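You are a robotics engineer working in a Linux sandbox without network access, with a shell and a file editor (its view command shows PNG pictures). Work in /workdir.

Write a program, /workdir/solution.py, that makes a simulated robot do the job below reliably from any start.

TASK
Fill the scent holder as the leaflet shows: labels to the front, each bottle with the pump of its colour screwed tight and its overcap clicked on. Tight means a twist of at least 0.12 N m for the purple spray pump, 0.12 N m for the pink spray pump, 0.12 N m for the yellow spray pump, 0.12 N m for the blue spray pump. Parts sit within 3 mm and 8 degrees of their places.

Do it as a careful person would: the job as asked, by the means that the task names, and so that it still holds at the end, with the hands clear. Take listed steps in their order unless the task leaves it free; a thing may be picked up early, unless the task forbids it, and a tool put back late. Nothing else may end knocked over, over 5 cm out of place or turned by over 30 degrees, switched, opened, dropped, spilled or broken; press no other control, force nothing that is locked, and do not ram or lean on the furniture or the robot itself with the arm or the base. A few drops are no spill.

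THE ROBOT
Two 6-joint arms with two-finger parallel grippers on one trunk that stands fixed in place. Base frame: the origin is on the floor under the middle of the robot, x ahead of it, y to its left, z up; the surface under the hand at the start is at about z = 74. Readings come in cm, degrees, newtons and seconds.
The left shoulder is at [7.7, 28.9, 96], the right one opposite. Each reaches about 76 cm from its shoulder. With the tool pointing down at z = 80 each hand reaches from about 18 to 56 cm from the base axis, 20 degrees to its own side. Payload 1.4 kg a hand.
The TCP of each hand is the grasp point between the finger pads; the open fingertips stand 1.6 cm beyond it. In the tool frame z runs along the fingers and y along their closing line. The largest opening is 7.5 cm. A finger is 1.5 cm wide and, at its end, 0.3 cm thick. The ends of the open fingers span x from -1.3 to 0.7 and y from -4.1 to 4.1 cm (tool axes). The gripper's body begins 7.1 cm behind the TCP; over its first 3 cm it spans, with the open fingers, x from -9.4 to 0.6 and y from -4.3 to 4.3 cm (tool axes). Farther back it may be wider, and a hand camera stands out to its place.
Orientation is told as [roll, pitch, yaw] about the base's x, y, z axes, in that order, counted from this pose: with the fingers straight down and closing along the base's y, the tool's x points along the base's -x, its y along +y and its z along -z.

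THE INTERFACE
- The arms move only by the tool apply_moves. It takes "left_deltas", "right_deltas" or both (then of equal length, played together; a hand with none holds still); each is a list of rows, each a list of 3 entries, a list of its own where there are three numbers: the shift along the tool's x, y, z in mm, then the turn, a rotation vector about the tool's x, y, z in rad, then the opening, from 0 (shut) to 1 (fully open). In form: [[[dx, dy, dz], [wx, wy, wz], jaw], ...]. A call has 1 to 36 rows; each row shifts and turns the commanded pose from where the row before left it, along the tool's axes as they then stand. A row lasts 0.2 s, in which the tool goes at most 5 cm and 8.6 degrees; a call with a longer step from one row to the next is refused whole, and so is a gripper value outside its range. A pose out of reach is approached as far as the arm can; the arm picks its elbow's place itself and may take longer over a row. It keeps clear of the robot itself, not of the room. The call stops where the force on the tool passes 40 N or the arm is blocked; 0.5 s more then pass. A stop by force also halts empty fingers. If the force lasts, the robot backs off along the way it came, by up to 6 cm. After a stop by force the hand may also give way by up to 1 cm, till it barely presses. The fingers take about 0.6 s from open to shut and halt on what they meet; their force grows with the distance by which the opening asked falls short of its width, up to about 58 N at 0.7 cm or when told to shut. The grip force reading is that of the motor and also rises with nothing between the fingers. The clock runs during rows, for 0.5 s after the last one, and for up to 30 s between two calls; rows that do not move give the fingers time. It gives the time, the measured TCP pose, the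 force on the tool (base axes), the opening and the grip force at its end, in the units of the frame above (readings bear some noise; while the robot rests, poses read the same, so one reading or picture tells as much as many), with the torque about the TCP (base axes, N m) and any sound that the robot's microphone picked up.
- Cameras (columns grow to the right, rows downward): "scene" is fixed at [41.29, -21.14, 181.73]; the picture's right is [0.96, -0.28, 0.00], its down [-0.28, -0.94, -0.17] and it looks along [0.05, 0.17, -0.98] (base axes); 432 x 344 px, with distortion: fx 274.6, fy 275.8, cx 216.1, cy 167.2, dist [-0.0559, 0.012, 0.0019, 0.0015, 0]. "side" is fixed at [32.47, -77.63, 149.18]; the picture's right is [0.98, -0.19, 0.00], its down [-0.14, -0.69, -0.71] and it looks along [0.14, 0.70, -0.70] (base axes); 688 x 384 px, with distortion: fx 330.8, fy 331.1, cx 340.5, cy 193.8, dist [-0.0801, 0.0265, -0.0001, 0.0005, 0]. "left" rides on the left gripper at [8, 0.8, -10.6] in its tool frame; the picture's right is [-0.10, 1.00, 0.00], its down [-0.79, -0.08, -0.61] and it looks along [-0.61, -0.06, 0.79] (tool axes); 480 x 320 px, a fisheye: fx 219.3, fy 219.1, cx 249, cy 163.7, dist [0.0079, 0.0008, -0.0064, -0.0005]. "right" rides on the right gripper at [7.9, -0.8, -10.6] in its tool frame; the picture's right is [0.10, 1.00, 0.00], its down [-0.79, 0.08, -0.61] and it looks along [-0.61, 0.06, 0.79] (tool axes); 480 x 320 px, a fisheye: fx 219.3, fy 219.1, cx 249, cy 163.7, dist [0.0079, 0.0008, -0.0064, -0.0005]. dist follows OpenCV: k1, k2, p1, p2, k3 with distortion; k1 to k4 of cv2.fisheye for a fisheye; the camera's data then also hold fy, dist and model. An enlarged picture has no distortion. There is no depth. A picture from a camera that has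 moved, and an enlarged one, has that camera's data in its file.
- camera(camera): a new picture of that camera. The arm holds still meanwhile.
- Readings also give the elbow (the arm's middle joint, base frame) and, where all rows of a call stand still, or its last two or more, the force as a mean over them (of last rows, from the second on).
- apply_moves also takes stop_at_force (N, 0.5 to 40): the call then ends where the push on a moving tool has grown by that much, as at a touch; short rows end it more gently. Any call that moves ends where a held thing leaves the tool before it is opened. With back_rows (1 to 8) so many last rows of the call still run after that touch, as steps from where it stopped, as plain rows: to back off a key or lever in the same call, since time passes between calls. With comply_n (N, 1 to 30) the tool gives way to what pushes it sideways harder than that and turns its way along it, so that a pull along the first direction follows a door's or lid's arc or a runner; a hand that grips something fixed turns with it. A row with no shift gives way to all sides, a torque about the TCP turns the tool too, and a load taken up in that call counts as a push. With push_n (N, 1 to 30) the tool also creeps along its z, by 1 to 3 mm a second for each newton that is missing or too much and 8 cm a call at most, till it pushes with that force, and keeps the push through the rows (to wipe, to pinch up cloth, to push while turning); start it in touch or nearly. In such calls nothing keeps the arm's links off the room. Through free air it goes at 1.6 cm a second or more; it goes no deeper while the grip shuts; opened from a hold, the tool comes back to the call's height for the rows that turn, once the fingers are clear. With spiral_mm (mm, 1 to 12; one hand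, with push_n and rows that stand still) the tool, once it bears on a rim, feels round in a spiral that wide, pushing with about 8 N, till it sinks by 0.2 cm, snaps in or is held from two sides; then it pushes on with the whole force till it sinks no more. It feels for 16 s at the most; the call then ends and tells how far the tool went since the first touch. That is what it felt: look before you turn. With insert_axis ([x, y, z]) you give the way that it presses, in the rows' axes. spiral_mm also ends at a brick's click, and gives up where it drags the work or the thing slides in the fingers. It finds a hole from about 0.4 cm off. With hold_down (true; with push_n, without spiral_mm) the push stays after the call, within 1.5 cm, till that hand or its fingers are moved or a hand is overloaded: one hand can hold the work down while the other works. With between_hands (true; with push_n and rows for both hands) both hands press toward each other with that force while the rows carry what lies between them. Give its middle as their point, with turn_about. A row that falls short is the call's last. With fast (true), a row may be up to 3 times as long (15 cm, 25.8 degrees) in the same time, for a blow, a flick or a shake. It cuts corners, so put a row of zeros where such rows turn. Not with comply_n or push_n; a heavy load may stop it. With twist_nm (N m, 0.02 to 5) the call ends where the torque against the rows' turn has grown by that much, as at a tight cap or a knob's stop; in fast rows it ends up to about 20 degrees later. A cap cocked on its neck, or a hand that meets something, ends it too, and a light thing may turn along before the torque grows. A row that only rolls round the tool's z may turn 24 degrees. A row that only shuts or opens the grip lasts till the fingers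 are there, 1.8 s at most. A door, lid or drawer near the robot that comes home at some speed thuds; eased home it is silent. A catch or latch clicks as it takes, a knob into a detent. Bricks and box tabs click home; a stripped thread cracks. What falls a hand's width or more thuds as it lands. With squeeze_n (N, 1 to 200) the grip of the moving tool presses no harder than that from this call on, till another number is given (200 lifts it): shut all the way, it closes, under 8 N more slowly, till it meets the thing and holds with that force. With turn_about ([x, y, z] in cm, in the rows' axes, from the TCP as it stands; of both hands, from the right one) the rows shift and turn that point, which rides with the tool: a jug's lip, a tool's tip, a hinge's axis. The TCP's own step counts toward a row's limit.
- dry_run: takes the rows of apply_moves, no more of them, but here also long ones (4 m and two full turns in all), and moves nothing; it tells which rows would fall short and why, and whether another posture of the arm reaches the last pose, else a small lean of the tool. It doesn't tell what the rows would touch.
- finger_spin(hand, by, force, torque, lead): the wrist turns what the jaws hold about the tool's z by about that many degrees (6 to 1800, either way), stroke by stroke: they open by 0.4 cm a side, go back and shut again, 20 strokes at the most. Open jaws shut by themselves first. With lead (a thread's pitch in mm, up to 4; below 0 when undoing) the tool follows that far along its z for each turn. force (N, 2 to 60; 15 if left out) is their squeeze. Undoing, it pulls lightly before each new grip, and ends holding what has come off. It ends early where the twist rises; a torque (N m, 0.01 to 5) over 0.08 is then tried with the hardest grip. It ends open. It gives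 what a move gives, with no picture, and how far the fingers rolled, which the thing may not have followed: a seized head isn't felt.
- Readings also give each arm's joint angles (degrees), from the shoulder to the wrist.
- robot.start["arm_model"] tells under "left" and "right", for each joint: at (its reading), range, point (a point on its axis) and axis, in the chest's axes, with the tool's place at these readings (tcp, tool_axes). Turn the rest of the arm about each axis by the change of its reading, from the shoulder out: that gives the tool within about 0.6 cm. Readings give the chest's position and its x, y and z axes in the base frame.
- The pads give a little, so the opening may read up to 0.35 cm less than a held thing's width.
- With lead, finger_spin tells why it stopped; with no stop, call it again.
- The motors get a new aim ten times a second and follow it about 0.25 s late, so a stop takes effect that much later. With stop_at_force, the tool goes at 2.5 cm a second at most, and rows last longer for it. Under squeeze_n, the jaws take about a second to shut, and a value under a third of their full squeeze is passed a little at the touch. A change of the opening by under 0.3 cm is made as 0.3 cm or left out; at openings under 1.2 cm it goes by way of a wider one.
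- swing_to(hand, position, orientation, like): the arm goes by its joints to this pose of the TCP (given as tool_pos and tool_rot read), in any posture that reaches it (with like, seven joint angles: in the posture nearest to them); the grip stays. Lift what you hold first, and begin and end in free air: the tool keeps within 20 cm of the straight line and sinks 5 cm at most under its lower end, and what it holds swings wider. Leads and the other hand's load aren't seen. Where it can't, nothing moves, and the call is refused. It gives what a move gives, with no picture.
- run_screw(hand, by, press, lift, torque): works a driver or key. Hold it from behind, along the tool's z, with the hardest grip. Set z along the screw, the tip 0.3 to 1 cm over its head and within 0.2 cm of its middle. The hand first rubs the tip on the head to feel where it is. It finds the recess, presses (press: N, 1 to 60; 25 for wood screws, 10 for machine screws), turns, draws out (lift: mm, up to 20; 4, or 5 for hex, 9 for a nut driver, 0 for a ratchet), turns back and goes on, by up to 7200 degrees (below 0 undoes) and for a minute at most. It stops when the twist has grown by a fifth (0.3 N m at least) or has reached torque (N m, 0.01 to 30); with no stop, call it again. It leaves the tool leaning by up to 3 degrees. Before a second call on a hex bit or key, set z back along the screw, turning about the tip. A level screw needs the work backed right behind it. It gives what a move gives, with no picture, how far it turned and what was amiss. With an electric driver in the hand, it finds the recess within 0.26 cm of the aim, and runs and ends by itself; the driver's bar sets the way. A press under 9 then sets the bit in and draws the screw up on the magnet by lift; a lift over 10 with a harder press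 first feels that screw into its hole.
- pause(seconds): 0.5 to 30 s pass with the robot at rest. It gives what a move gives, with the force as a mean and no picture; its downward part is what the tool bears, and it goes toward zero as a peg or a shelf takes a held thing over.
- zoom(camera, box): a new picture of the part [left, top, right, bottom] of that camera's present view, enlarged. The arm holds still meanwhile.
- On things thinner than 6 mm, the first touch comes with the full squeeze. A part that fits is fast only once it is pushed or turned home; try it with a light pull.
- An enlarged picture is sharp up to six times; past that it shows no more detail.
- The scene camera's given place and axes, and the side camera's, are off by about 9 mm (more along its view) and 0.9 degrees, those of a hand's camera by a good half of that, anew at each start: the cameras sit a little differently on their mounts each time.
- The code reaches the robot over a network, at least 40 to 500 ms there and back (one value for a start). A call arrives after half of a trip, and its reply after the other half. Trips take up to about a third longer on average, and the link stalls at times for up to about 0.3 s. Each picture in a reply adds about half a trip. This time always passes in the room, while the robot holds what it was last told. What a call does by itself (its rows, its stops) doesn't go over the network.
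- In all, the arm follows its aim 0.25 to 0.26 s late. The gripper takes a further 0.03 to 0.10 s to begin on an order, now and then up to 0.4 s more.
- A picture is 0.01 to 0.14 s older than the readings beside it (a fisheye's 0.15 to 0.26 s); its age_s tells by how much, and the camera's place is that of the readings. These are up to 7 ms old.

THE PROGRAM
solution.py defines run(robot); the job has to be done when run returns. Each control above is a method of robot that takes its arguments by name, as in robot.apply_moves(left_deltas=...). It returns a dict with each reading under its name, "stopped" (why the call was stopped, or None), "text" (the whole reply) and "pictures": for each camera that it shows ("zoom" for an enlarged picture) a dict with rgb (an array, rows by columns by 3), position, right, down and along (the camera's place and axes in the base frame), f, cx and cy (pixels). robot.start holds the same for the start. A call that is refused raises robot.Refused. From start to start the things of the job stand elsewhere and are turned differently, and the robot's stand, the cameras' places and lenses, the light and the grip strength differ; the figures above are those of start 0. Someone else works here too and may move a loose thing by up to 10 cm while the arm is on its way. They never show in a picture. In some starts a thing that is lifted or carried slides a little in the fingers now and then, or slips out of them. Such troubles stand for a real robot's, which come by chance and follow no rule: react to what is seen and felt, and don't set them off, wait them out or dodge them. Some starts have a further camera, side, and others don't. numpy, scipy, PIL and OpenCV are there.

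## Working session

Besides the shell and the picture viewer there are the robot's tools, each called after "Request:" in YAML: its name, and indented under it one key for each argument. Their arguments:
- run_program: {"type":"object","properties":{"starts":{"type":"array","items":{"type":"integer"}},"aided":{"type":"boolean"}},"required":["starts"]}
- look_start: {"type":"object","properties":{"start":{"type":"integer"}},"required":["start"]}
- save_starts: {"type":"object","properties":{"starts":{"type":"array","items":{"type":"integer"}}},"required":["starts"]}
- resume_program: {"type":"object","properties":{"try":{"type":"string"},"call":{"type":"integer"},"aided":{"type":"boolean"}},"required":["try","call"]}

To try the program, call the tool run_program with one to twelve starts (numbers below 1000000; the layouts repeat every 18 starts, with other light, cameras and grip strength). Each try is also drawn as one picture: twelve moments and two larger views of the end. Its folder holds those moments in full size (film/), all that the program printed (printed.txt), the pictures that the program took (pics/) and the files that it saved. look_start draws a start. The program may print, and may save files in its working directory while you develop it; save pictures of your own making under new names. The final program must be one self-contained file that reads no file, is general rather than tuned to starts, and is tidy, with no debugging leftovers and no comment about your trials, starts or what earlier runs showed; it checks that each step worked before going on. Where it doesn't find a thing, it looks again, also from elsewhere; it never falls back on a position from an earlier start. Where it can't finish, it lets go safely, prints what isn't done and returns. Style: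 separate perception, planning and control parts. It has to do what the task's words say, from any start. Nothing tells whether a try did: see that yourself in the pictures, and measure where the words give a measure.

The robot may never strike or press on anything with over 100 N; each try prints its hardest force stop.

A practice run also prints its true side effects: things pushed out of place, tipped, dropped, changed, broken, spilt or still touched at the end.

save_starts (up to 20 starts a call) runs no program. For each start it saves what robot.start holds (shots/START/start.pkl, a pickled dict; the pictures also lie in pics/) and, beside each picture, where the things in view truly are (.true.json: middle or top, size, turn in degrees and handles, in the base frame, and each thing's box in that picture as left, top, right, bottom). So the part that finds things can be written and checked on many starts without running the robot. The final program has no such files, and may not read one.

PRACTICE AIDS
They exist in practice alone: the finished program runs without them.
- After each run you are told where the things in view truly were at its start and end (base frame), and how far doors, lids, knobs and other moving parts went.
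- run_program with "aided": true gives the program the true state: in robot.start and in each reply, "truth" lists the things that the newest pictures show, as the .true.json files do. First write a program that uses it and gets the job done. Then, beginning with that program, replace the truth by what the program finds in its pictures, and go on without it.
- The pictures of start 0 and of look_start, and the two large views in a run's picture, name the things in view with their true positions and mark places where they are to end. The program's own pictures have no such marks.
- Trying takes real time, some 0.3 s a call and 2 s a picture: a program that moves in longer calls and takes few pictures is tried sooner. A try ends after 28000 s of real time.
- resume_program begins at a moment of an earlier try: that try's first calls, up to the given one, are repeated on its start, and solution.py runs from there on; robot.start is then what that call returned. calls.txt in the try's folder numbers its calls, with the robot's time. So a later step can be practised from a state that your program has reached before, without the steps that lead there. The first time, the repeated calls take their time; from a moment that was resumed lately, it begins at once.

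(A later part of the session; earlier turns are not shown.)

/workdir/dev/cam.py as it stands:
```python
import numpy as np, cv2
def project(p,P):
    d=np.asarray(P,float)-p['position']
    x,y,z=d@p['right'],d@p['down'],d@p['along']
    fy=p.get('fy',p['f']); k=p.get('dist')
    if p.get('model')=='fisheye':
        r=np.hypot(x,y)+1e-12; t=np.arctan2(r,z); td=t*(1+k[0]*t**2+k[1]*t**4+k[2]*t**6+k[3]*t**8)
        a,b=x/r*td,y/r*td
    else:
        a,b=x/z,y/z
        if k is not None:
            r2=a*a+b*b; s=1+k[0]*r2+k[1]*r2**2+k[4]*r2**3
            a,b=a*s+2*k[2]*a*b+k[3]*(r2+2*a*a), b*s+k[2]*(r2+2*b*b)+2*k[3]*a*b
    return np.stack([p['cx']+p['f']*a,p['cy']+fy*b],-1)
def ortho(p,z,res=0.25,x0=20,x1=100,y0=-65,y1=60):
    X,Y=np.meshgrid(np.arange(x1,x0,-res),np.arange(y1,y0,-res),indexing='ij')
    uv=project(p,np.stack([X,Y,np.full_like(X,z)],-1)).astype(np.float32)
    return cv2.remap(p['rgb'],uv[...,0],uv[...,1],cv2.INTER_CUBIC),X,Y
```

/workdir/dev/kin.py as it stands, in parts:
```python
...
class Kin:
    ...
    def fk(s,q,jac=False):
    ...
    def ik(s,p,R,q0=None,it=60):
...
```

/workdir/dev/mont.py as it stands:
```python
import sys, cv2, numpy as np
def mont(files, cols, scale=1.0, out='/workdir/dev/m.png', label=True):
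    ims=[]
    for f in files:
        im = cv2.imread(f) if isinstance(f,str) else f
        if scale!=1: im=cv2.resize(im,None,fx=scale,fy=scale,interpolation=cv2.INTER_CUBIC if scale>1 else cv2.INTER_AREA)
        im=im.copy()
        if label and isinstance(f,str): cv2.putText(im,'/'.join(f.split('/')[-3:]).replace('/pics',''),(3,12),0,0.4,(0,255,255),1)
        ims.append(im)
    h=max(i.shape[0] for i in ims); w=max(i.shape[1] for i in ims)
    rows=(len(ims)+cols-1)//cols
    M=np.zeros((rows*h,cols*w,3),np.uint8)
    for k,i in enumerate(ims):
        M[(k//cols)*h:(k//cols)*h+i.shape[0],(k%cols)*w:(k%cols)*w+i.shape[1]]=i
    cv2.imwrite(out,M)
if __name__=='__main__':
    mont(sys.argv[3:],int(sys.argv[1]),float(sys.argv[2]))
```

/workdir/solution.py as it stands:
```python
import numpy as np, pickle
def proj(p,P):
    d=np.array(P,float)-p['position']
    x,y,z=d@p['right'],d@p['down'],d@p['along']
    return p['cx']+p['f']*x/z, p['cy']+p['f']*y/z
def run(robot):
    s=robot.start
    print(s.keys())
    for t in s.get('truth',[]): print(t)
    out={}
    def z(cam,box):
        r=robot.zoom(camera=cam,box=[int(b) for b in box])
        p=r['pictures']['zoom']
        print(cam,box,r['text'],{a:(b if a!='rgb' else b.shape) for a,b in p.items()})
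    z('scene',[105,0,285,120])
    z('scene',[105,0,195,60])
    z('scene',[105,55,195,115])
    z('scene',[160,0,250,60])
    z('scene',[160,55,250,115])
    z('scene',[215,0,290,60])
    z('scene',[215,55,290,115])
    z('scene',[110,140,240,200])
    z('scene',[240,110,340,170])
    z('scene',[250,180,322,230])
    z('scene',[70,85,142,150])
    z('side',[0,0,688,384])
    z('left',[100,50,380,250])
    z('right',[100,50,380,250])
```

View /workdir/dev/m.png

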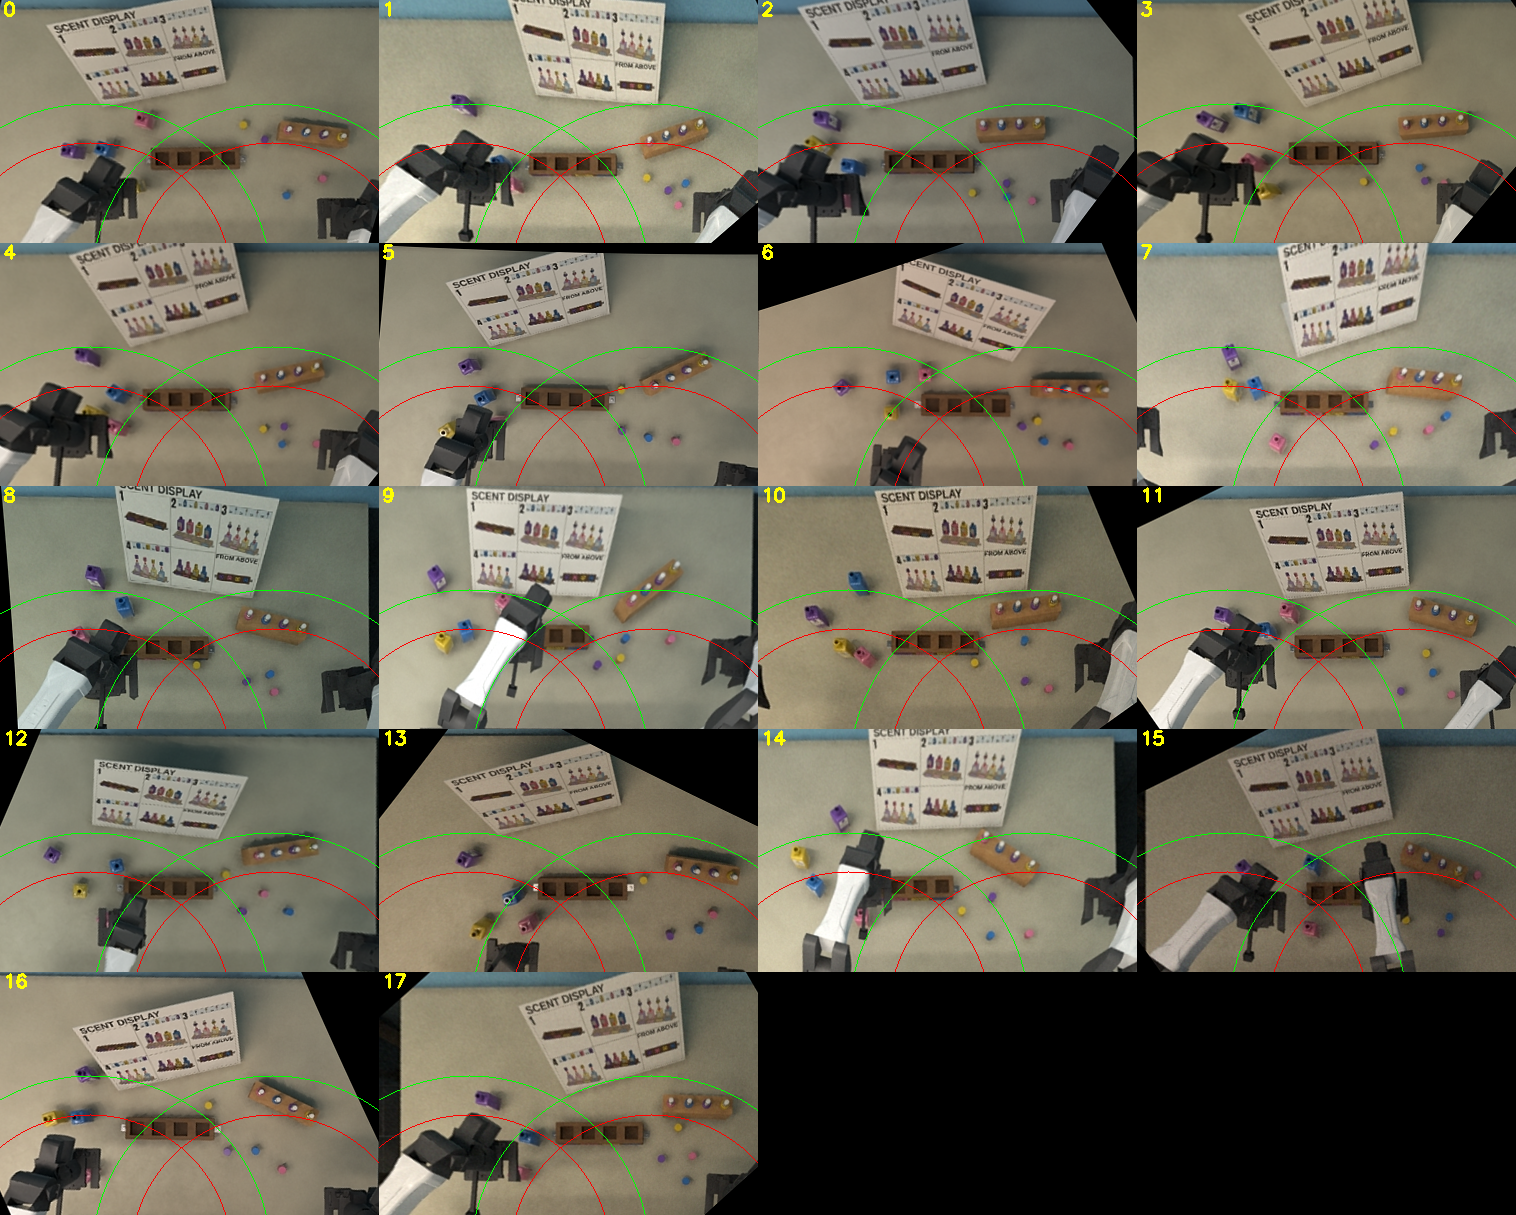

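```bash
cd /workdir; cat > dev/base0.py <<'E'
import numpy as np, pickle, time
from scipy.spatial.transform import Rotation as Rot
R0=np.diag([-1.,1,-1])
def rot_read(rpy): return Rot.from_euler('xyz',rpy,degrees=True).as_matrix()@R0
def toolR(az,tilt): return Rot.from_euler('ZY',[az,-tilt],degrees=True).as_matrix()@R0
LOG=[]
class Arm:
    def __init__(s,robot,h):
        s.robot=robot;s.h=h;s.upd(robot.start);s.cp=s.p.copy();s.cR=s.R.copy();s.jaw=1.
    def upd(s,r):
        s.r=r;s.p=np.array(r[s.h+'_tool_pos']);s.R=rot_read(r[s.h+'_tool_rot']);s.q=r[s.h+'_joint angles']
    def rows(s,p,R,step=3.,n=None):
        w=Rot.from_matrix(s.cR.T@R).as_rotvec()
        n=n or int(max(1,np.ceil(np.linalg.norm(p-s.cp)/step),np.ceil(np.linalg.norm(w)/0.12)))
        d=(p-s.cp)/n; out=[]; Rc=s.cR
        for i in range(n):
            out.append([(10*Rc.T@d).tolist(),(w/n).tolist(),s.jaw]); Rc=Rc@Rot.from_rotvec(w/n).as_matrix()
        return out
    def go(s,p,R,step=3.,n=None,**k):
        p=np.array(p,float); rows=s.rows(p,R,step,n); t=time.time()
        r=getattr(s.robot,'apply_moves')(**{s.h+'_deltas':rows},**k); s.upd(r); s.cp=p; s.cR=R
        print(s.h,'cmd',p.round(2),'err',(s.p-p).round(2),np.degrees(Rot.from_matrix(s.R@R.T).as_rotvec()).round(1),'F',r[s.h+'_wrist_force'],r['stopped'],list(r['pictures']),'t',r['clock'],round(time.time()-t,1))
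        return r
def snap(robot,tag,cam,box=None,**k):
    r=robot.camera(camera=cam) if box is None else robot.zoom(camera=cam,box=[int(b) for b in box])
    LOG.append(dict(tag=tag,cam=cam,box=box,r=r,**k)); return r
def save(robot): pickle.dump(dict(start=robot.start,log=LOG),open('log.pkl','wb'))
E
cat dev/base0.py > solution.py; cat >> solution.py <<'E'
def run(robot):
    L=Arm(robot,'left');Rr=Arm(robot,'right')
    for i in range(3): r=L.go(L.cp,L.cR)
    print(r['text'])
    L.go([30,45,97],toolR(0,10))
    for i in range(2): L.go(L.cp,L.cR)
    for d in ([1,0,0],[0,1,0],[0,0,1]):
        for sg in (1,-1):
            for i in range(4): L.go(L.cp+sg*0.2*np.array(d),L.cR)
    r=snap(robot,'scene','scene'); print(r['text'])
    print(robot.dry_run(left_deltas=[[[-500,0,0],[0,0,0],1]])['text'])
    save(robot)
E
```

```text
(no output)
```

Request:
run_program:
  starts: [7]

```text
start 7: the program ran to its end; ended at 25 s after 32 calls; force stops 0; side effects: none; picture: runs/004_start7/film.png
truly, at the start (base frame, cm): purple scent bottle middle [62.0, 29.2, 78.9], turned -67.0 degrees; pink scent bottle middle [33.8, 14.1, 78.9], turned 148.0 degrees; yellow scent bottle middle [51.4, 29.1, 78.9], turned -20.0 degrees; blue scent bottle middle [51.7, 21.2, 78.9], turned 110.0 degrees; purple spray pump middle [52.8, -36.0, 80.0], turned -97.0 degrees; purple overcap middle [33.9, -17.8, 75.5], turned -65.0 degrees; pink spray pump middle [54.1, -24.9, 80.0], turned -97.0 degrees; pink overcap middle [38.9, -35.9, 75.5], turned -63.0 degrees; yellow spray pump middle [52.1, -41.6, 80.0], turned -97.0 degrees; yellow overcap middle [38.3, -23.9, 75.5], turned -83.0 degrees; blue spray pump middle [53.4, -30.5, 80.0], turned -97.0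 degrees; blue overcap middle [43.4, -41.7, 75.5], turned -103.0 degrees; pump stand middle [53.1, -33.3, 77.7], turned -97.0 degrees
truly, at the end (base frame, cm): purple scent bottle middle [62.0, 29.2, 78.9], turned -67.0 degrees; pink scent bottle middle [33.8, 14.1, 78.9], turned 148.0 degrees; yellow scent bottle middle [51.4, 29.1, 78.9], turned -20.0 degrees; blue scent bottle middle [51.7, 21.2, 78.9], turned 110.0 degrees; purple spray pump middle [52.8, -36.0, 80.0], turned -97.0 degrees; purple overcap middle [33.9, -17.8, 75.5], turned -65.0 degrees; pink spray pump middle [54.1, -24.9, 80.0], turned -97.0 degrees; pink overcap middle [38.9, -35.9, 75.5], turned -63.0 degrees; yellow spray pump middle [52.1, -41.6, 80.0], turned -97.0 degrees; yellow overcap middle [38.3, -23.9, 75.5], turned -83.0 degrees; blue spray pump middle [53.4, -30.5, 80.0], turned -97.0 degrees; blue overcap middle [43.4, -41.7, 75.5], turned -103.0 degrees; pump stand middle [53.1, -33.3, 77.7], turned -97.0 degrees
0.4] F [1.6, 2.2, 1.0] None [] t 6.7 0.4
left cmd [30.6 45.  97. ] err [-0.65  0.21 -0.15] [ 0.1  1.6 -0.4] F [-0.1, 1.7, 0.4] None [] t 7.5 0.4
left cmd [30.8 45.  97. ] err [-0.77  0.11 -0.15] [ 0.1  1.6 -0.5] F [-2.0, -0.8, -0.6] None [] t 8.3 0.4
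left cmd [30.6 45.  97. ] err [-0.56  0.11 -0.15] [ 0.1  1.6 -0.4] F [-0.9, 0.3, 0.0] None [] t 9.1 0.4
left cmd [30.4 45.  97. ] err [-0.37  0.1  -0.15] [ 0.1  1.6 -0.4] F [0.1, 0.5, 0.9] None [] t 10.0 0.4
left cmd [30.2 45.  97. ] err [-0.19  0.13 -0.15] [ 0.1  1.6 -0.4] F [2.8, 0.9, 0.1] None [] t 10.8 0.4
left cmd [30. 45. 97.] err [-0.02  0.16 -0.13] [ 0.1  1.5 -0.3] F [4.5, 2.0, 2.5] None [] t 11.6 0.5
left cmd [30.  45.2 97. ] err [-0.08  0.02 -0.14] [ 0.1  1.5 -0.2] F [4.4, 2.0, 2.2] None [] t 12.4 0.4
left cmd [30.  45.4 97. ] err [-0.13 -0.11 -0.14] [-0.   1.5  0.1] F [3.2, 0.9, 0.7] None [] t 13.2 0.4
left cmd [30.  45.6 97. ] err [-0.2  -0.19 -0.16] [-0.   1.5  0.3] F [1.7, 0.4, 0.3] None [] t 14.0 0.4
left cmd [30.  45.8 97. ] err [-0.28 -0.21 -0.12] [-0.   1.4  0.4] F [2.0, -0.4, 1.1] None [] t 14.8 0.4
left cmd [30.  45.6 97. ] err [-0.28 -0.02 -0.12] [-0.   1.4  0.4] F [1.1, 1.1, -1.2] None [] t 15.7 0.4
left cmd [30.  45.4 97. ] err [-0.25  0.09 -0.14] [-0.   1.4  0.2] F [2.0, 0.4, 0.9] None [] t 16.5 0.4
left cmd [30.  45.2 97. ] err [-0.23  0.25 -0.14] [-0.   1.4  0.1] F [1.5, 2.1, 2.7] None [] t 17.3 0.5
left cmd [30. 45. 97.] err [-0.18  0.42 -0.16] [-0.   1.4  0.1] F [3.2, 2.7, 2.0] None [] t 18.1 0.4
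left cmd [30.  45.  97.2] err [-0.18  0.41 -0.35] [-0.   1.4  0.1] F [1.3, 3.2, 0.5] None [] t 18.9 0.4
left cmd [30.  45.  97.4] err [-0.18  0.4  -0.55] [-0.   1.4  0.1] F [1.6, 2.1, 0.3] None [] t 19.7 0.4
left cmd [30.  45.  97.6] err [-0.18  0.4  -0.74] [0.  1.4 0. ] F [1.2, 1.7, -1.4] None [] t 20.6 0.4
left cmd [30.  45.  97.8] err [-0.19  0.38 -0.92] [-0.1  1.5 -0. ] F [-0.4, 1.0, -2.6] None [] t 21.5 0.4
left cmd [30.  45.  97.6] err [-0.23  0.29 -0.7 ] [-0.2  1.6 -0. ] F [1.3, 1.7, -1.7] None [] t 22.3 0.4
left cmd [30.  45.  97.4] err [-0.22  0.29 -0.49] [-0.1  1.6 -0. ] F [2.9, 2.5, 1.2] None [] t 23.1 0.5
left cmd [30.  45.  97.2] err [-0.22  0.28 -0.29] [-0.1  1.6 -0. ] F [2.5, 2.9, 1.3] None [] t 23.9 0.4
left cmd [30. 45. 97.] err [-0.16  0.33 -0.11] [ 0.   1.4 -0.1] F [3.4, 3.3, 1.8] None [] t 24.8 0.4
taken
left hand would fall short: row 1 (row 1: joint 4 at its end (1 is at the shoulder); short by 32.8 cm and 0.0 degrees; no clear posture reaches the last pose from here)
```

```bash
cd /workdir; d=$(ls -d runs/*|tail -1); ls $d $d/pics | head -30; cat $d/printed.txt
```

```text
runs/004_start7:
calls.txt
film
film.png
log.pkl
pics
printed.txt
solution.py

runs/004_start7/pics:
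000_left.json
000_left.png
000_right.json
000_right.png
000_scene.json
000_scene.png
000_side.json
000_side.png
035_scene.json
035_scene.png
left cmd [26.22 46.26 99.46] err [-0.02  0.01  0.  ] [0. 0. 0.] F [-0.6, -0.5, 0.7] None [] t 0.8 0.4
left cmd [26.22 46.26 99.46] err [-0.02  0.    0.  ] [0. 0. 0.] F [0.4, 0.0, -0.2] None [] t 1.6 0.4
left cmd [26.22 46.26 99.46] err [-0.02  0.01  0.  ] [0. 0. 0.] F [0.4, -0.3, -0.6] None [] t 2.4 0.4
clock: 2.4
left_tool_pos: [26.2, 46.27, 99.46]
left_tool_rot: [0.7, 0.3, 0.9]
left_wrist_force: [0.4, -0.3, -0.6]
left_mean force: [0.1, 0.16, 0.18]
left_ft_torque: [0.02, 0.04, 0.02]
left_gripper_width: 7.51
left_grasp_force: 0.0
left_joint angles: [-33.1, 5.0, 0.0, 96.1, 78.8, 90.8, -32.2]
left_elbow: [9.6, 32.29, 122.28]
right_tool_pos: [26.06, -46.11, 96.16]
right_tool_rot: [0.1, 1.2, -0.8]
right_wrist_force: [0.7, -0.7, -0.1]
right_mean force: [-0.24, 0.02, 0.1]
right_ft_torque: [0.0, 0.02, 0.01]
right_gripper_width: 7.51
right_grasp_force: 0.1
right_joint angles: [-33.1, 5.7, 0.0, 103.0, 72.3, 90.5, -32.4]
right_elbow: [9.88, -32.49, 122.29]
left joints allow a turn about the tool's z of: [80.0, -160.0]
chest position: [-0.01, -0.01, 96.01]
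chest axes: [[1.0, 0.0, 0.0], [0.0, 1.0, 0.0], [0.0, 0.0, 1.0]]
left cmd [30. 45. 97.] err [-0.76  0.23 -0.14] [-0.2  3.2 -0.4] F [3.6, 3.3, 1.4] None [] t 3.4 0.5
left cmd [30. 45. 97.] err [-0.12  0.37 -0.16] [ 0.2  1.6 -0.2] F [4.5, 4.9, 2.0] None [] t 4.2 0.4
left cmd [30. 45. 97.] err [-0.12  0.35 -0.16] [ 0.1  1.6 -0.2] F [3.3, 3.5, 2.7] None [] t 5.1 0.4
left cmd [30.2 45.  97. ] err [-0.32  0.35 -0.16] [ 0.1  1.6 -0.2] F [2.8, 2.3, 1.0] None [] t 5.9 0.5
left cmd [30.4 45.  97. ] err [-0.48  0.28 -0.17] [ 0.1  1.6 -0.4] F [1.6, 2.2, 1.0] None [] t 6.7 0.4
left cmd [30.6 45.  97. ] err [-0.65  0.21 -0.15] [ 0.1  1.6 -0.4] F [-0.1, 1.7, 0.4] None [] t 7.5 0.4
left cmd [30.8 45.  97. ] err [-0.77  0.11 -0.15] [ 0.1  1.6 -0.5] F [-2.0, -0.8, -0.6] None [] t 8.3 0.4
left cmd [30.6 45.  97. ] err [-0.56  0.11 -0.15] [ 0.1  1.6 -0.4] F [-0.9, 0.3, 0.0] None [] t 9.1 0.4
left cmd [30.4 45.  97. ] err [-0.37  0.1  -0.15] [ 0.1  1.6 -0.4] F [0.1, 0.5, 0.9] None [] t 10.0 0.4
left cmd [30.2 45.  97. ] err [-0.19  0.13 -0.15] [ 0.1  1.6 -0.4] F [2.8, 0.9, 0.1] None [] t 10.8 0.4
left cmd [30. 45. 97.] err [-0.02  0.16 -0.13] [ 0.1  1.5 -0.3] F [4.5, 2.0, 2.5] None [] t 11.6 0.5
left cmd [30.  45.2 97. ] err [-0.08  0.02 -0.14] [ 0.1  1.5 -0.2] F [4.4, 2.0, 2.2] None [] t 12.4 0.4
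left cmd [30.  45.4 97. ] err [-0.13 -0.11 -0.14] [-0.   1.5  0.1] F [3.2, 0.9, 0.7] None [] t 13.2 0.4
left cmd [30.  45.6 97. ] err [-0.2  -0.19 -0.16] [-0.   1.5  0.3] F [1.7, 0.4, 0.3] None [] t 14.0 0.4
left cmd [30.  45.8 97. ] err [-0.28 -0.21 -0.12] [-0.   1.4  0.4] F [2.0, -0.4, 1.1] None [] t 14.8 0.4
left cmd [30.  45.6 97. ] err [-0.28 -0.02 -0.12] [-0.   1.4  0.4] F [1.1, 1.1, -1.2] None [] t 15.7 0.4
left cmd [30.  45.4 97. ] err [-0.25  0.09 -0.14] [-0.   1.4  0.2] F [2.0, 0.4, 0.9] None [] t 16.5 0.4
left cmd [30.  45.2 97. ] err [-0.23  0.25 -0.14] [-0.   1.4  0.1] F [1.5, 2.1, 2.7] None [] t 17.3 0.5
left cmd [30. 45. 97.] err [-0.18  0.42 -0.16] [-0.   1.4  0.1] F [3.2, 2.7, 2.0] None [] t 18.1 0.4
left cmd [30.  45.  97.2] err [-0.18  0.41 -0.35] [-0.   1.4  0.1] F [1.3, 3.2, 0.5] None [] t 18.9 0.4
left cmd [30.  45.  97.4] err [-0.18  0.4  -0.55] [-0.   1.4  0.1] F [1.6, 2.1, 0.3] None [] t 19.7 0.4
left cmd [30.  45.  97.6] err [-0.18  0.4  -0.74] [0.  1.4 0. ] F [1.2, 1.7, -1.4] None [] t 20.6 0.4
left cmd [30.  45.  97.8] err [-0.19  0.38 -0.92] [-0.1  1.5 -0. ] F [-0.4, 1.0, -2.6] None [] t 21.5 0.4
left cmd [30.  45.  97.6] err [-0.23  0.29 -0.7 ] [-0.2  1.6 -0. ] F [1.3, 1.7, -1.7] None [] t 22.3 0.4
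left cmd [30.  45.  97.4] err [-0.22  0.29 -0.49] [-0.1  1.6 -0. ] F [2.9, 2.5, 1.2] None [] t 23.1 0.5
left cmd [30.  45.  97.2] err [-0.22  0.28 -0.29] [-0.1  1.6 -0. ] F [2.5, 2.9, 1.3] None [] t 23.9 0.4
left cmd [30. 45. 97.] err [-0.16  0.33 -0.11] [ 0.   1.4 -0.1] F [3.4, 3.3, 1.8] None [] t 24.8 0.4
taken
left hand would fall short: row 1 (row 1: joint 4 at its end (1 is at the shoulder); short by 32.8 cm and 0.0 degrees; no clear posture reaches the last pose from here)
```

```bash
cd /workdir; sed -i 's/^        print(s.h,.*/        LOG.append(dict(tag="move",hand=s.h,cp=p,cR=R,r=r,jaw=s.jaw))/' dev/base0.py; sed -i 's/n=n or int(max(1,/n=n or int(max(1,/' dev/base0.py
(cat dev/base0.py; sed -n '2,16p' dev/cam.py | head -14; cat <<'E'
def zoomat(robot,tag,cam,P,half,**k):
    pic=robot.start['pictures'][cam]
    u,v=project(pic,P); return snap(robot,tag,cam,[u-half,v-half*.8,u+half,v+half*.8],**k)
def run(robot):
    t0=time.time()
    L=Arm(robot,'left');Rr=Arm(robot,'right')
    L.go([26,48,99],toolR(0,0)); Rr.go([26,-48,99],toolR(0,0))
    snap(robot,'scene','scene')
    for t in robot.start['truth']:
        if 'stand' in t['name']: continue
        for cam in ('scene','side'):
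            if cam in robot.start['pictures']:
                try: zoomat(robot,t['name'],cam,t['centre'],36 if cam=='scene' else 57)
                except robot.Refused as e: print(e)
    for y in (-12,-4,4,12): zoomat(robot,'holder','scene',[47,y,76],36)
    print('zooms',time.time()-t0)
    rng=np.random.default_rng(0)
    for A,sg in ((L,1),(Rr,-1)):
        for (x,y,z,az,tilt) in [(33,14,96,0,0),(33,10,93,-45,0),(33,10,93,45,0),(33,10,93,90,0),(36,10,93,-90,0),(38,8,93,-30,15),(42,5,92,0,25),(44,0,92,-35,30),(46,-6,92,-40,45),(44,0,92,0,40),(44,3,92,-70,35),(35,0,92,-35,40),(30,0,92,0,20),(35,20,95,-20,20)]:
            A.go([x,sg*y,z],toolR(sg*az,tilt)); A.go(A.cp,A.cR,n=2)
            snap(robot,'view',A.h)
            snap(robot,'viewz',A.h,[100,20,400,300])
        for i in range(30):
            A.go(np.array([42,sg*5,93.])+rng.normal(size=3)*1.0,Rot.from_rotvec(rng.normal(size=3)*0.05).as_matrix()@toolR(-sg*30,30),n=3)
        A.go([26,sg*48,99],toolR(0,0))
        for j in (1,0.6,0.35,0):
            A.jaw=j; A.go(A.cp,A.cR,n=5); snap(robot,'fingers',A.h); snap(robot,'fingersz',A.h,[170,100,330,260])
        print(A.h,time.time()-t0)
    save(robot)
E
) > solution.py; python3 -c "import solution"
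```

```text
Traceback (most recent call last):
  File "<string>", line 1, in <module>
    import solution
  File "/workdir/solution.py", line 42
    def zoomat(robot,tag,cam,P,half,**k):
    ^^^
IndentationError: expected an indented block after function definition on line 41
```

Request:
run_program:
  starts: [7,12]
  aided: true

```text
start 7: the program crashed; ended at 0 s after 0 calls; force stops 0; side effects: none; picture: runs/005_start7/film.png
truly, at the start (base frame, cm): purple scent bottle middle [62.0, 29.2, 78.9], turned -67.0 degrees; pink scent bottle middle [33.8, 14.1, 78.9], turned 148.0 degrees; yellow scent bottle middle [51.4, 29.1, 78.9], turned -20.0 degrees; blue scent bottle middle [51.7, 21.2, 78.9], turned 110.0 degrees; purple spray pump middle [52.8, -36.0, 80.0], turned -97.0 degrees; purple overcap middle [33.9, -17.8, 75.5], turned -65.0 degrees; pink spray pump middle [54.1, -24.9, 80.0], turned -97.0 degrees; pink overcap middle [38.9, -35.9, 75.5], turned -63.0 degrees; yellow spray pump middle [52.1, -41.6, 80.0], turned -97.0 degrees; yellow overcap middle [38.3, -23.9, 75.5], turned -83.0 degrees; blue spray pump middle [53.4, -30.5, 80.0], turned -97.0 degrees; blue overcap middle [43.4, -41.7, 75.5], turned -103.0 degrees; pump stand middle [53.1, -33.3, 77.7], turned -97.0 degrees
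truly, at the end (base frame, cm): purple scent bottle middle [62.0, 29.2, 78.9], turned -67.0 degrees; pink scent bottle middle [33.8, 14.1, 78.9], turned 148.0 degrees; yellow scent bottle middle [51.4, 29.1, 78.9], turned -20.0 degrees; blue scent bottle middle [51.7, 21.2, 78.9], turned 110.0 degrees; purple spray pump middle [52.8, -36.0, 80.0], turned -97.0 degrees; purple overcap middle [33.9, -17.8, 75.5], turned -65.0 degrees; pink spray pump middle [54.1, -24.9, 80.0], turned -97.0 degrees; pink overcap middle [38.9, -35.9, 75.5], turned -63.0 degrees; yellow spray pump middle [52.1, -41.6, 80.0], turned -97.0 degrees; yellow overcap middle [38.3, -23.9, 75.5], turned -83.0 degrees; blue spray pump middle [53.4, -30.5, 80.0], turned -97.0 degrees; blue overcap middle [43.4, -41.7, 75.5], turned -103.0 degrees; pump stand middle [53.1, -33.3, 77.7], turned -97.0 degrees
Traceback (most recent call last):
  File "solution.py", line 42
    def zoomat(robot,tag,cam,P,half,**k):
    ^^^
IndentationError: expected an indented block after function definition on line 41

start 12: the program crashed; ended at 0 s after 0 calls; force stops 0; side effects: none; picture: runs/005_start12/film.png
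truly, at the start (base frame, cm): purple scent bottle middle [58.4, 41.5, 78.9], turned -31.0 degrees; pink scent bottle middle [38.0, 24.7, 78.9], turned -50.0 degrees; yellow scent bottle middle [47.1, 32.6, 78.9], turned -93.0 degrees; blue scent bottle middle [55.1, 21.0, 78.9], turned -77.0 degrees; purple spray pump middle [60.5, -34.5, 80.0], turned -81.0 degrees; purple overcap middle [40.5, -20.5, 75.5], turned 22.0 degrees; pink spray pump middle [58.7, -23.5, 80.0], turned -81.0 degrees; pink overcap middle [46.3, -27.5, 75.5], turned -105.0 degrees; yellow spray pump middle [61.4, -40.0, 80.0], turned -81.0 degrees; yellow overcap middle [52.5, -14.9, 75.5], turned -100.0 degrees; blue spray pump middle [59.6, -29.0, 80.0], turned -81.0 degrees; blue overcap middle [40.4, -35.8, 75.5], turned -78.0 degrees; pump stand middle [60.1, -31.8, 77.7], turned -81.0 degrees
truly, at the end (base frame, cm): purple scent bottle middle [58.4, 41.5, 78.9], turned -31.0 degrees; pink scent bottle middle [38.0, 24.7, 78.9], turned -50.0 degrees; yellow scent bottle middle [47.1, 32.6, 78.9], turned -93.0 degrees; blue scent bottle middle [55.1, 21.0, 78.9], turned -77.0 degrees; purple spray pump middle [60.5, -34.5, 80.0], turned -81.0 degrees; purple overcap middle [40.5, -20.5, 75.5], turned 22.0 degrees; pink spray pump middle [58.7, -23.5, 80.0], turned -81.0 degrees; pink overcap middle [46.3, -27.5, 75.5], turned -105.0 degrees; yellow spray pump middle [61.4, -40.0, 80.0], turned -81.0 degrees; yellow overcap middle [52.5, -14.9, 75.5], turned -100.0 degrees; blue spray pump middle [59.6, -29.0, 80.0], turned -81.0 degrees; blue overcap middle [40.4, -35.8, 75.5], turned -78.0 degrees; pump stand middle [60.1, -31.8, 77.7], turned -81.0 degrees
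Traceback (most recent call last):
  File "solution.py", line 42
    def zoomat(robot,tag,cam,P,half,**k):
    ^^^
IndentationError: expected an indented block after function definition on line 41
```

```bash
cd /workdir; ls runs
```

```text
002_start1
003_start8
004_start7
005_start12
005_start7
```

```bash
cd /workdir; sed -i '/^def ortho/d' solution.py; python3 -c "import solution" && echo ok
```

```text
ok
```

Request:
run_program:
  starts: [7,12]
  aided: true

```text
start 7: the program crashed; ended at 60 s after 88 calls; force stops 0; side effects: none; picture: runs/006_start7/film.png
truly, at the start (base frame, cm): purple scent bottle middle [62.0, 29.2, 78.9], turned -67.0 degrees; pink scent bottle middle [33.8, 14.1, 78.9], turned 148.0 degrees; yellow scent bottle middle [51.4, 29.1, 78.9], turned -20.0 degrees; blue scent bottle middle [51.7, 21.2, 78.9], turned 110.0 degrees; purple spray pump middle [52.8, -36.0, 80.0], turned -97.0 degrees; purple overcap middle [33.9, -17.8, 75.5], turned -65.0 degrees; pink spray pump middle [54.1, -24.9, 80.0], turned -97.0 degrees; pink overcap middle [38.9, -35.9, 75.5], turned -63.0 degrees; yellow spray pump middle [52.1, -41.6, 80.0], turned -97.0 degrees; yellow overcap middle [38.3, -23.9, 75.5], turned -83.0 degrees; blue spray pump middle [53.4, -30.5, 80.0], turned -97.0 degrees; blue overcap middle [43.4, -41.7, 75.5], turned -103.0 degrees; pump stand middle [53.1, -33.3, 77.7], turned -97.0 degrees
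truly, at the end (base frame, cm): purple scent bottle middle [62.0, 29.2, 78.9], turned -67.0 degrees; pink scent bottle middle [33.8, 14.1, 78.9], turned 148.0 degrees; yellow scent bottle middle [51.4, 29.1, 78.9], turned -20.0 degrees; blue scent bottle middle [51.7, 21.2, 78.9], turned 110.0 degrees; purple spray pump middle [52.8, -36.0, 80.0], turned -97.0 degrees; purple overcap middle [33.9, -17.8, 75.5], turned -65.0 degrees; pink spray pump middle [54.1, -24.9, 80.0], turned -97.0 degrees; pink overcap middle [38.9, -35.9, 75.5], turned -63.0 degrees; yellow spray pump middle [52.1, -41.6, 80.0], turned -97.0 degrees; yellow overcap middle [38.3, -23.9, 75.5], turned -83.0 degrees; blue spray pump middle [53.4, -30.5, 80.0], turned -97.0 degrees; blue overcap middle [43.4, -41.7, 75.5], turned -103.0 degrees; pump stand middle [53.1, -33.3, 77.7], turned -97.0 degrees
zooms 14.926510334014893
Traceback (most recent call last):
  File "solution.py", line 64, in run
    A.go(np.array([42,sg*5,93.])+rng.normal(size=3)*1.0,Rot.from_rotvec(rng.normal(size=3)*0.05).as_matrix()@toolR(-sg*30,30),n=3)
    ~~~~^^^^^^^^^^^^^^^^^^^^^^^^^^^^^^^^^^^^^^^^^^^^^^^^^^^^^^^^^^^^^^^^^^^^^^^^^^^^^^^^^^^^^^^^^^^^^^^^^^^^^^^^^^^^^^^^^^^^^^^^^^
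  File "solution.py", line 21, in go
    r=getattr(s.robot,'apply_moves')(**{s.h+'_deltas':rows},**k); s.upd(r); s.cp=p; s.cR=R
Refused: row 1 steps farther than a row can; nothing moved

start 12: the program crashed; ended at 59 s after 88 calls; force stops 0; side effects: none; picture: runs/006_start12/film.png
truly, at the start (base frame, cm): purple scent bottle middle [58.4, 41.5, 78.9], turned -31.0 degrees; pink scent bottle middle [38.0, 24.7, 78.9], turned -50.0 degrees; yellow scent bottle middle [47.1, 32.6, 78.9], turned -93.0 degrees; blue scent bottle middle [55.1, 21.0, 78.9], turned -77.0 degrees; purple spray pump middle [60.5, -34.5, 80.0], turned -81.0 degrees; purple overcap middle [40.5, -20.5, 75.5], turned 22.0 degrees; pink spray pump middle [58.7, -23.5, 80.0], turned -81.0 degrees; pink overcap middle [46.3, -27.5, 75.5], turned -105.0 degrees; yellow spray pump middle [61.4, -40.0, 80.0], turned -81.0 degrees; yellow overcap middle [52.5, -14.9, 75.5], turned -100.0 degrees; blue spray pump middle [59.6, -29.0, 80.0], turned -81.0 degrees; blue overcap middle [40.4, -35.8, 75.5], turned -78.0 degrees; pump stand middle [60.1, -31.8, 77.7], turned -81.0 degrees
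truly, at the end (base frame, cm): purple scent bottle middle [58.4, 41.5, 78.9], turned -31.0 degrees; pink scent bottle middle [38.0, 24.7, 78.9], turned -50.0 degrees; yellow scent bottle middle [47.1, 32.6, 78.9], turned -93.0 degrees; blue scent bottle middle [55.1, 21.0, 78.9], turned -77.0 degrees; purple spray pump middle [60.5, -34.5, 80.0], turned -81.0 degrees; purple overcap middle [40.5, -20.5, 75.5], turned 22.0 degrees; pink spray pump middle [58.7, -23.5, 80.0], turned -81.0 degrees; pink overcap middle [46.3, -27.5, 75.5], turned -105.0 degrees; yellow spray pump middle [61.4, -40.0, 80.0], turned -81.0 degrees; yellow overcap middle [52.5, -14.9, 75.5], turned -100.0 degrees; blue spray pump middle [59.6, -29.0, 80.0], turned -81.0 degrees; blue overcap middle [40.4, -35.8, 75.5], turned -78.0 degrees; pump stand middle [60.1, -31.8, 77.7], turned -81.0 degrees; leaflet middle [76.2, 7.3, 87.3], turned -96.0 degrees
zooms 17.955724954605103
Traceback (most recent call last):
  File "solution.py", line 64, in run
    A.go(np.array([42,sg*5,93.])+rng.normal(size=3)*1.0,Rot.from_rotvec(rng.normal(size=3)*0.05).as_matrix()@toolR(-sg*30,30),n=3)
    ~~~~^^^^^^^^^^^^^^^^^^^^^^^^^^^^^^^^^^^^^^^^^^^^^^^^^^^^^^^^^^^^^^^^^^^^^^^^^^^^^^^^^^^^^^^^^^^^^^^^^^^^^^^^^^^^^^^^^^^^^^^^^^
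  File "solution.py", line 21, in go
    r=getattr(s.robot,'apply_moves')(**{s.h+'_deltas':rows},**k); s.upd(r); s.cp=p; s.cR=R
Refused: row 1 steps farther than a row can; nothing moved
```

```bash
cd /workdir; ls runs
```

```text
002_start1
003_start8
004_start7
005_start12
005_start7
006_start12
006_start7
```

```bash
cd /workdir; sed -i 's/n=n or int(max(1,/n=int(max(n or 1,/' dev/base0.py solution.py; python3 -c "import solution" && echo ok
```

```text
ok
```

Request:
run_program:
  starts: [7,12]
  aided: true

```text
start 7: the program ran to its end; ended at 213 s after 229 calls; force stops 0; side effects: none; picture: runs/007_start7/film.png
truly, at the start (base frame, cm): purple scent bottle middle [62.0, 29.2, 78.9], turned -67.0 degrees; pink scent bottle middle [33.8, 14.1, 78.9], turned 148.0 degrees; yellow scent bottle middle [51.4, 29.1, 78.9], turned -20.0 degrees; blue scent bottle middle [51.7, 21.2, 78.9], turned 110.0 degrees; purple spray pump middle [52.8, -36.0, 80.0], turned -97.0 degrees; purple overcap middle [33.9, -17.8, 75.5], turned -65.0 degrees; pink spray pump middle [54.1, -24.9, 80.0], turned -97.0 degrees; pink overcap middle [38.9, -35.9, 75.5], turned -63.0 degrees; yellow spray pump middle [52.1, -41.6, 80.0], turned -97.0 degrees; yellow overcap middle [38.3, -23.9, 75.5], turned -83.0 degrees; blue spray pump middle [53.4, -30.5, 80.0], turned -97.0 degrees; blue overcap middle [43.4, -41.7, 75.5], turned -103.0 degrees; pump stand middle [53.1, -33.3, 77.7], turned -97.0 degrees
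truly, at the end (base frame, cm): purple scent bottle middle [62.0, 29.2, 78.9], turned -67.0 degrees; pink scent bottle middle [33.8, 14.1, 78.9], turned 148.0 degrees; yellow scent bottle middle [51.4, 29.1, 78.9], turned -20.0 degrees; blue scent bottle middle [51.7, 21.2, 78.9], turned 110.0 degrees; purple spray pump middle [52.8, -36.0, 80.0], turned -97.0 degrees; purple overcap middle [33.9, -17.8, 75.5], turned -65.0 degrees; pink spray pump middle [54.1, -24.9, 80.0], turned -97.0 degrees; pink overcap middle [38.9, -35.9, 75.5], turned -63.0 degrees; yellow spray pump middle [52.1, -41.6, 80.0], turned -97.0 degrees; yellow overcap middle [38.3, -23.9, 75.5], turned -83.0 degrees; blue spray pump middle [53.4, -30.5, 80.0], turned -97.0 degrees; blue overcap middle [43.4, -41.7, 75.5], turned -103.0 degrees; pump stand middle [53.1, -33.3, 77.7], turned -97.0 degrees
zooms 10.951597213745117
left 75.14750218391418
right 137.3607943058014

start 12: the program ran to its end; ended at 209 s after 229 calls; force stops 0; side effects: none; picture: runs/007_start12/film.png
truly, at the start (base frame, cm): purple scent bottle middle [58.4, 41.5, 78.9], turned -31.0 degrees; pink scent bottle middle [38.0, 24.7, 78.9], turned -50.0 degrees; yellow scent bottle middle [47.1, 32.6, 78.9], turned -93.0 degrees; blue scent bottle middle [55.1, 21.0, 78.9], turned -77.0 degrees; purple spray pump middle [60.5, -34.5, 80.0], turned -81.0 degrees; purple overcap middle [40.5, -20.5, 75.5], turned 22.0 degrees; pink spray pump middle [58.7, -23.5, 80.0], turned -81.0 degrees; pink overcap middle [46.3, -27.5, 75.5], turned -105.0 degrees; yellow spray pump middle [61.4, -40.0, 80.0], turned -81.0 degrees; yellow overcap middle [52.5, -14.9, 75.5], turned -100.0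 degrees; blue spray pump middle [59.6, -29.0, 80.0], turned -81.0 degrees; blue overcap middle [40.4, -35.8, 75.5], turned -78.0 degrees; pump stand middle [60.1, -31.8, 77.7], turned -81.0 degrees
truly, at the end (base frame, cm): purple scent bottle middle [58.4, 41.5, 78.9], turned -31.0 degrees; pink scent bottle middle [38.0, 24.7, 78.9], turned -50.0 degrees; yellow scent bottle middle [47.1, 32.6, 78.9], turned -93.0 degrees; blue scent bottle middle [55.1, 21.0, 78.9], turned -77.0 degrees; purple spray pump middle [60.5, -34.5, 80.0], turned -81.0 degrees; purple overcap middle [40.5, -20.5, 75.5], turned 22.0 degrees; pink spray pump middle [58.7, -23.5, 80.0], turned -81.0 degrees; pink overcap middle [46.3, -27.5, 75.5], turned -105.0 degrees; yellow spray pump middle [61.4, -40.0, 80.0], turned -81.0 degrees; yellow overcap middle [52.5, -14.9, 75.5], turned -100.0 degrees; blue spray pump middle [59.6, -29.0, 80.0], turned -81.0 degrees; blue overcap middle [40.4, -35.8, 75.5], turned -78.0 degrees; pump stand middle [60.1, -31.8, 77.7], turned -81.0 degrees
zooms 11.439575910568237
left 75.22727227210999
right 137.79824829101562
```

```bash
cd /workdir; ls runs
```

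```text
002_start1
003_start8
004_start7
005_start12
005_start7
006_start12
006_start7
007_start12
007_start7
```

```bash
cd /workdir/dev; python3 - <<'E'
from kin import *
np.set_printoptions(precision=2,suppress=True,linewidth=170)
for run in ('007_start7','007_start12'):
  D=pickle.load(open(f'../runs/{run}/log.pkl','rb'))
  for h in ('left','right'):
    K=Kin(D['start'],h); ix=[0,1,3,4,5,6]
    M=[l for l in D['log'] if l['tag']=='move' and l['hand']==h]
    E=[];prev=None;rows=[]
    for k,l in enumerate(M):
        r=l['r'];q=np.radians(np.array(r[h+'_joint angles'])[ix]);p,R=K.fk(q)
        E.append(np.r_[p-r[h+'_tool_pos'],np.degrees(Rot.from_matrix(R@rot_read(r[h+'_tool_rot']).T).as_rotvec())])
        qc,e=K.ik(l['cp'],l['cR'],q)
        if prev is not None: rows.append(np.r_[np.degrees(q-prev),np.degrees(qc-q),e])
        prev=q
    E=np.array(E);rows=np.array(rows)
    print(run,h,'fk err',E.mean(0),E.std(0))
    if run=='007_start7' and h=='left': print(rows[:12]); print(rows[28:44])
    r=rows[29:58]
    for j in range(6):
        up=r[r[:,j]>0.3,6+j];dn=r[r[:,j]<-0.3,6+j]
        print('  j',j,'up %.2f+-%.2f dn %.2f+-%.2f'%(up.mean(),up.std(),dn.mean(),dn.std()),end='')
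    print()
E
python3 - <<'E'
import pickle,sys
sys.path.insert(0,'/workdir/dev')
from mont import mont
D=pickle.load(open('/workdir/runs/007_start7/log.pkl','rb'))
V=[l for l in D['log'] if l['tag']=='view' and l['cam']=='left']
mont([V[i]['r']['pictures']['left']['rgb'][...,::-1] for i in (0,3,5,6,7,8,9,10,11)],3)
E
```

```text
007_start7 left fk err [-0.01 -0.01  0.    0.    0.01 -0.01] [0.02 0.02 0.03 0.05 0.06 0.05]
[[  63.     10.7    -6.     -4.5    -1.     60.2     0.07    1.21   -1.49   -0.44    0.28    1.68    0.01]
 [   0.      0.      0.      0.      0.      1.      0.08    1.21   -1.49   -0.43    0.29    0.69    0.01]
 [  10.1     6.3    -2.7    -4.1    -0.1   -31.7     0.48    1.6    -1.17   -0.63    0.4    -2.11    0.  ]
 [   0.2     0.3     0.     -0.1     0.     -1.1     0.29    1.29   -1.15   -0.55    0.4    -1.      0.01]
 [  -7.5    -4.9     8.3    -2.4     0.     78.4    -0.43   -1.34    0.88   -0.94    0.4     2.38    0.  ]
 [   0.      0.      0.     -0.1     0.      1.4    -0.43   -1.34    0.87   -0.83    0.39    0.97    0.  ]
 [   0.     -7.2     8.9    -1.8     0.     42.3     0.29   -1.27    0.86   -0.79    0.4     2.4     0.71]
 [  -0.1     0.      0.      0.      0.      1.2     0.39   -1.27    0.86   -0.79    0.4     1.2     0.71]
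 [   9.1    16.    -21.2     4.7     0.   -167.2     0.39   -0.97    0.47   -0.2     0.4    -0.5     0.  ]
 [   0.1     0.      0.1     0.      0.     -1.5     0.28   -0.98    0.38   -0.21    0.39    0.99    0.  ]
 [  -3.9    -3.3     4.3   -14.6     0.1    51.9    -0.41   -1.83    1.28   -1.61    1.46    4.34    0.  ]
 [   0.     -0.4     0.6    -0.9     0.1     1.6    -0.41   -1.43    0.68   -0.71    1.36    2.74    0.  ]]
[[ 17.3   16.3  -13.5  -12.4    3.     5.6    0.25   1.49  -2.29  -0.71   2.39   2.58   0.  ]
 [ -3.     0.1    1.3   -5.5   -2.7   -0.4   -0.45   0.9    1.07  -1.89  -0.01   0.66   0.  ]
 [  4.    -1.5    6.2   -1.7    0.7    0.8    0.49  -1.37   0.68  -1.14   2.4    2.53   0.  ]
 [ -0.6    2.4   -8.     5.1    4.5   -0.4   -0.46   1.29  -1.52   1.97   2.45   0.75   0.  ]
 [ -1.8    0.3   -0.1   -2.1   -3.6    0.1   -0.38   0.7    1.34  -1.61   0.04   1.7    0.  ]
 [  2.1   -0.1   -0.1    3.9    1.3    0.7    0.51   0.75  -1.2    1.28   2.4    2.76   0.  ]
 [  2.    -0.1    0.1    0.3    6.6    2.4    0.49  -0.01  -1.51   0.73   2.54   2.62   0.  ]
 [ -5.4    3.8   -6.9    4.2   -7.     0.3   -0.41   1.19  -1.61   1.42  -0.56   2.22   0.01]
 [ -1.2   -0.6    3.8   -4.4   -3.    -2.5   -0.51  -2.11   1.4   -2.1    0.18   0.35   0.  ]
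 [  5.2   -4.9    6.    -2.3    4.2   -1.7    0.28  -1.42   0.82  -0.78   2.7    0.62   0.  ]
 [ -0.3    1.3   -6.8    4.1   -1.9    0.8   -0.45   1.54  -1.72   1.85   0.08   2.63   0.  ]
 [ -5.8    0.2    3.1   -3.9   -4.5    0.2   -0.5   -0.29   1.17  -1.87  -0.19   1.7    0.01]
 [  3.3   -0.1   -0.3   -0.6    2.7    1.6    0.5    0.3   -1.89   1.28   2.63   2.63   0.  ]
 [ -2.1   -0.6    4.    -0.1   -1.2   -5.5   -0.1   -1.9    0.94  -1.     0.37   0.25   0.  ]
 [  5.4   -0.5   -0.4    2.     8.8    6.4    0.55   0.01  -2.07   1.96   3.1    3.44   0.  ]
 [ -4.2    0.1    0.    -1.2   -5.5   -0.1   -0.26  -0.26   0.67  -0.93  -0.36   0.67   0.  ]]
  j 0 up 0.42+-0.09 dn -0.41+-0.12  j 1 up 1.10+-0.27 dn -1.46+-0.53  j 2 up 1.02+-0.21 dn -1.66+-0.27  j 3 up 1.74+-0.52 dn -1.28+-0.81  j 4 up 2.34+-0.36 dn -0.05+-0.26  j 5 up 2.65+-0.28 dn 0.49+-0.21
007_start7 right fk err [-0.02 -0.01  0.01 -0.    0.02 -0.  ] [0.02 0.02 0.02 0.05 0.05 0.05]
  j 0 up 0.24+-0.11 dn -0.46+-0.13  j 1 up 1.46+-0.15 dn -1.29+-0.23  j 2 up 0.66+-0.33 dn -1.45+-0.54  j 3 up 2.05+-0.73 dn -1.33+-0.68  j 4 up 2.29+-0.59 dn 0.24+-0.40  j 5 up 2.36+-0.38 dn 0.44+-0.19
007_start12 left fk err [ 0.   -0.02  0.01 -0.01 -0.   -0.01] [0.03 0.03 0.03 0.04 0.06 0.05]
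  j 0 up 0.26+-0.09 dn -0.44+-0.07  j 1 up 1.10+-0.23 dn -1.71+-0.45  j 2 up 1.04+-0.28 dn -1.35+-0.29  j 3 up 1.42+-0.47 dn -1.30+-0.76  j 4 up 2.33+-0.37 dn -0.04+-0.22  j 5 up 2.67+-0.28 dn 0.57+-0.23
007_start12 right fk err [-0.01 -0.01  0.    0.    0.01 -0.01] [0.02 0.03 0.03 0.05 0.06 0.05]
  j 0 up 0.30+-0.11 dn -0.38+-0.11  j 1 up 1.41+-0.29 dn -1.62+-0.26  j 2 up 0.87+-0.47 dn -1.57+-0.53  j 3 up 2.01+-0.85 dn -1.22+-0.62  j 4 up 2.27+-0.42 dn 0.14+-0.41  j 5 up 2.49+-0.44 dn 0.30+-0.19
```

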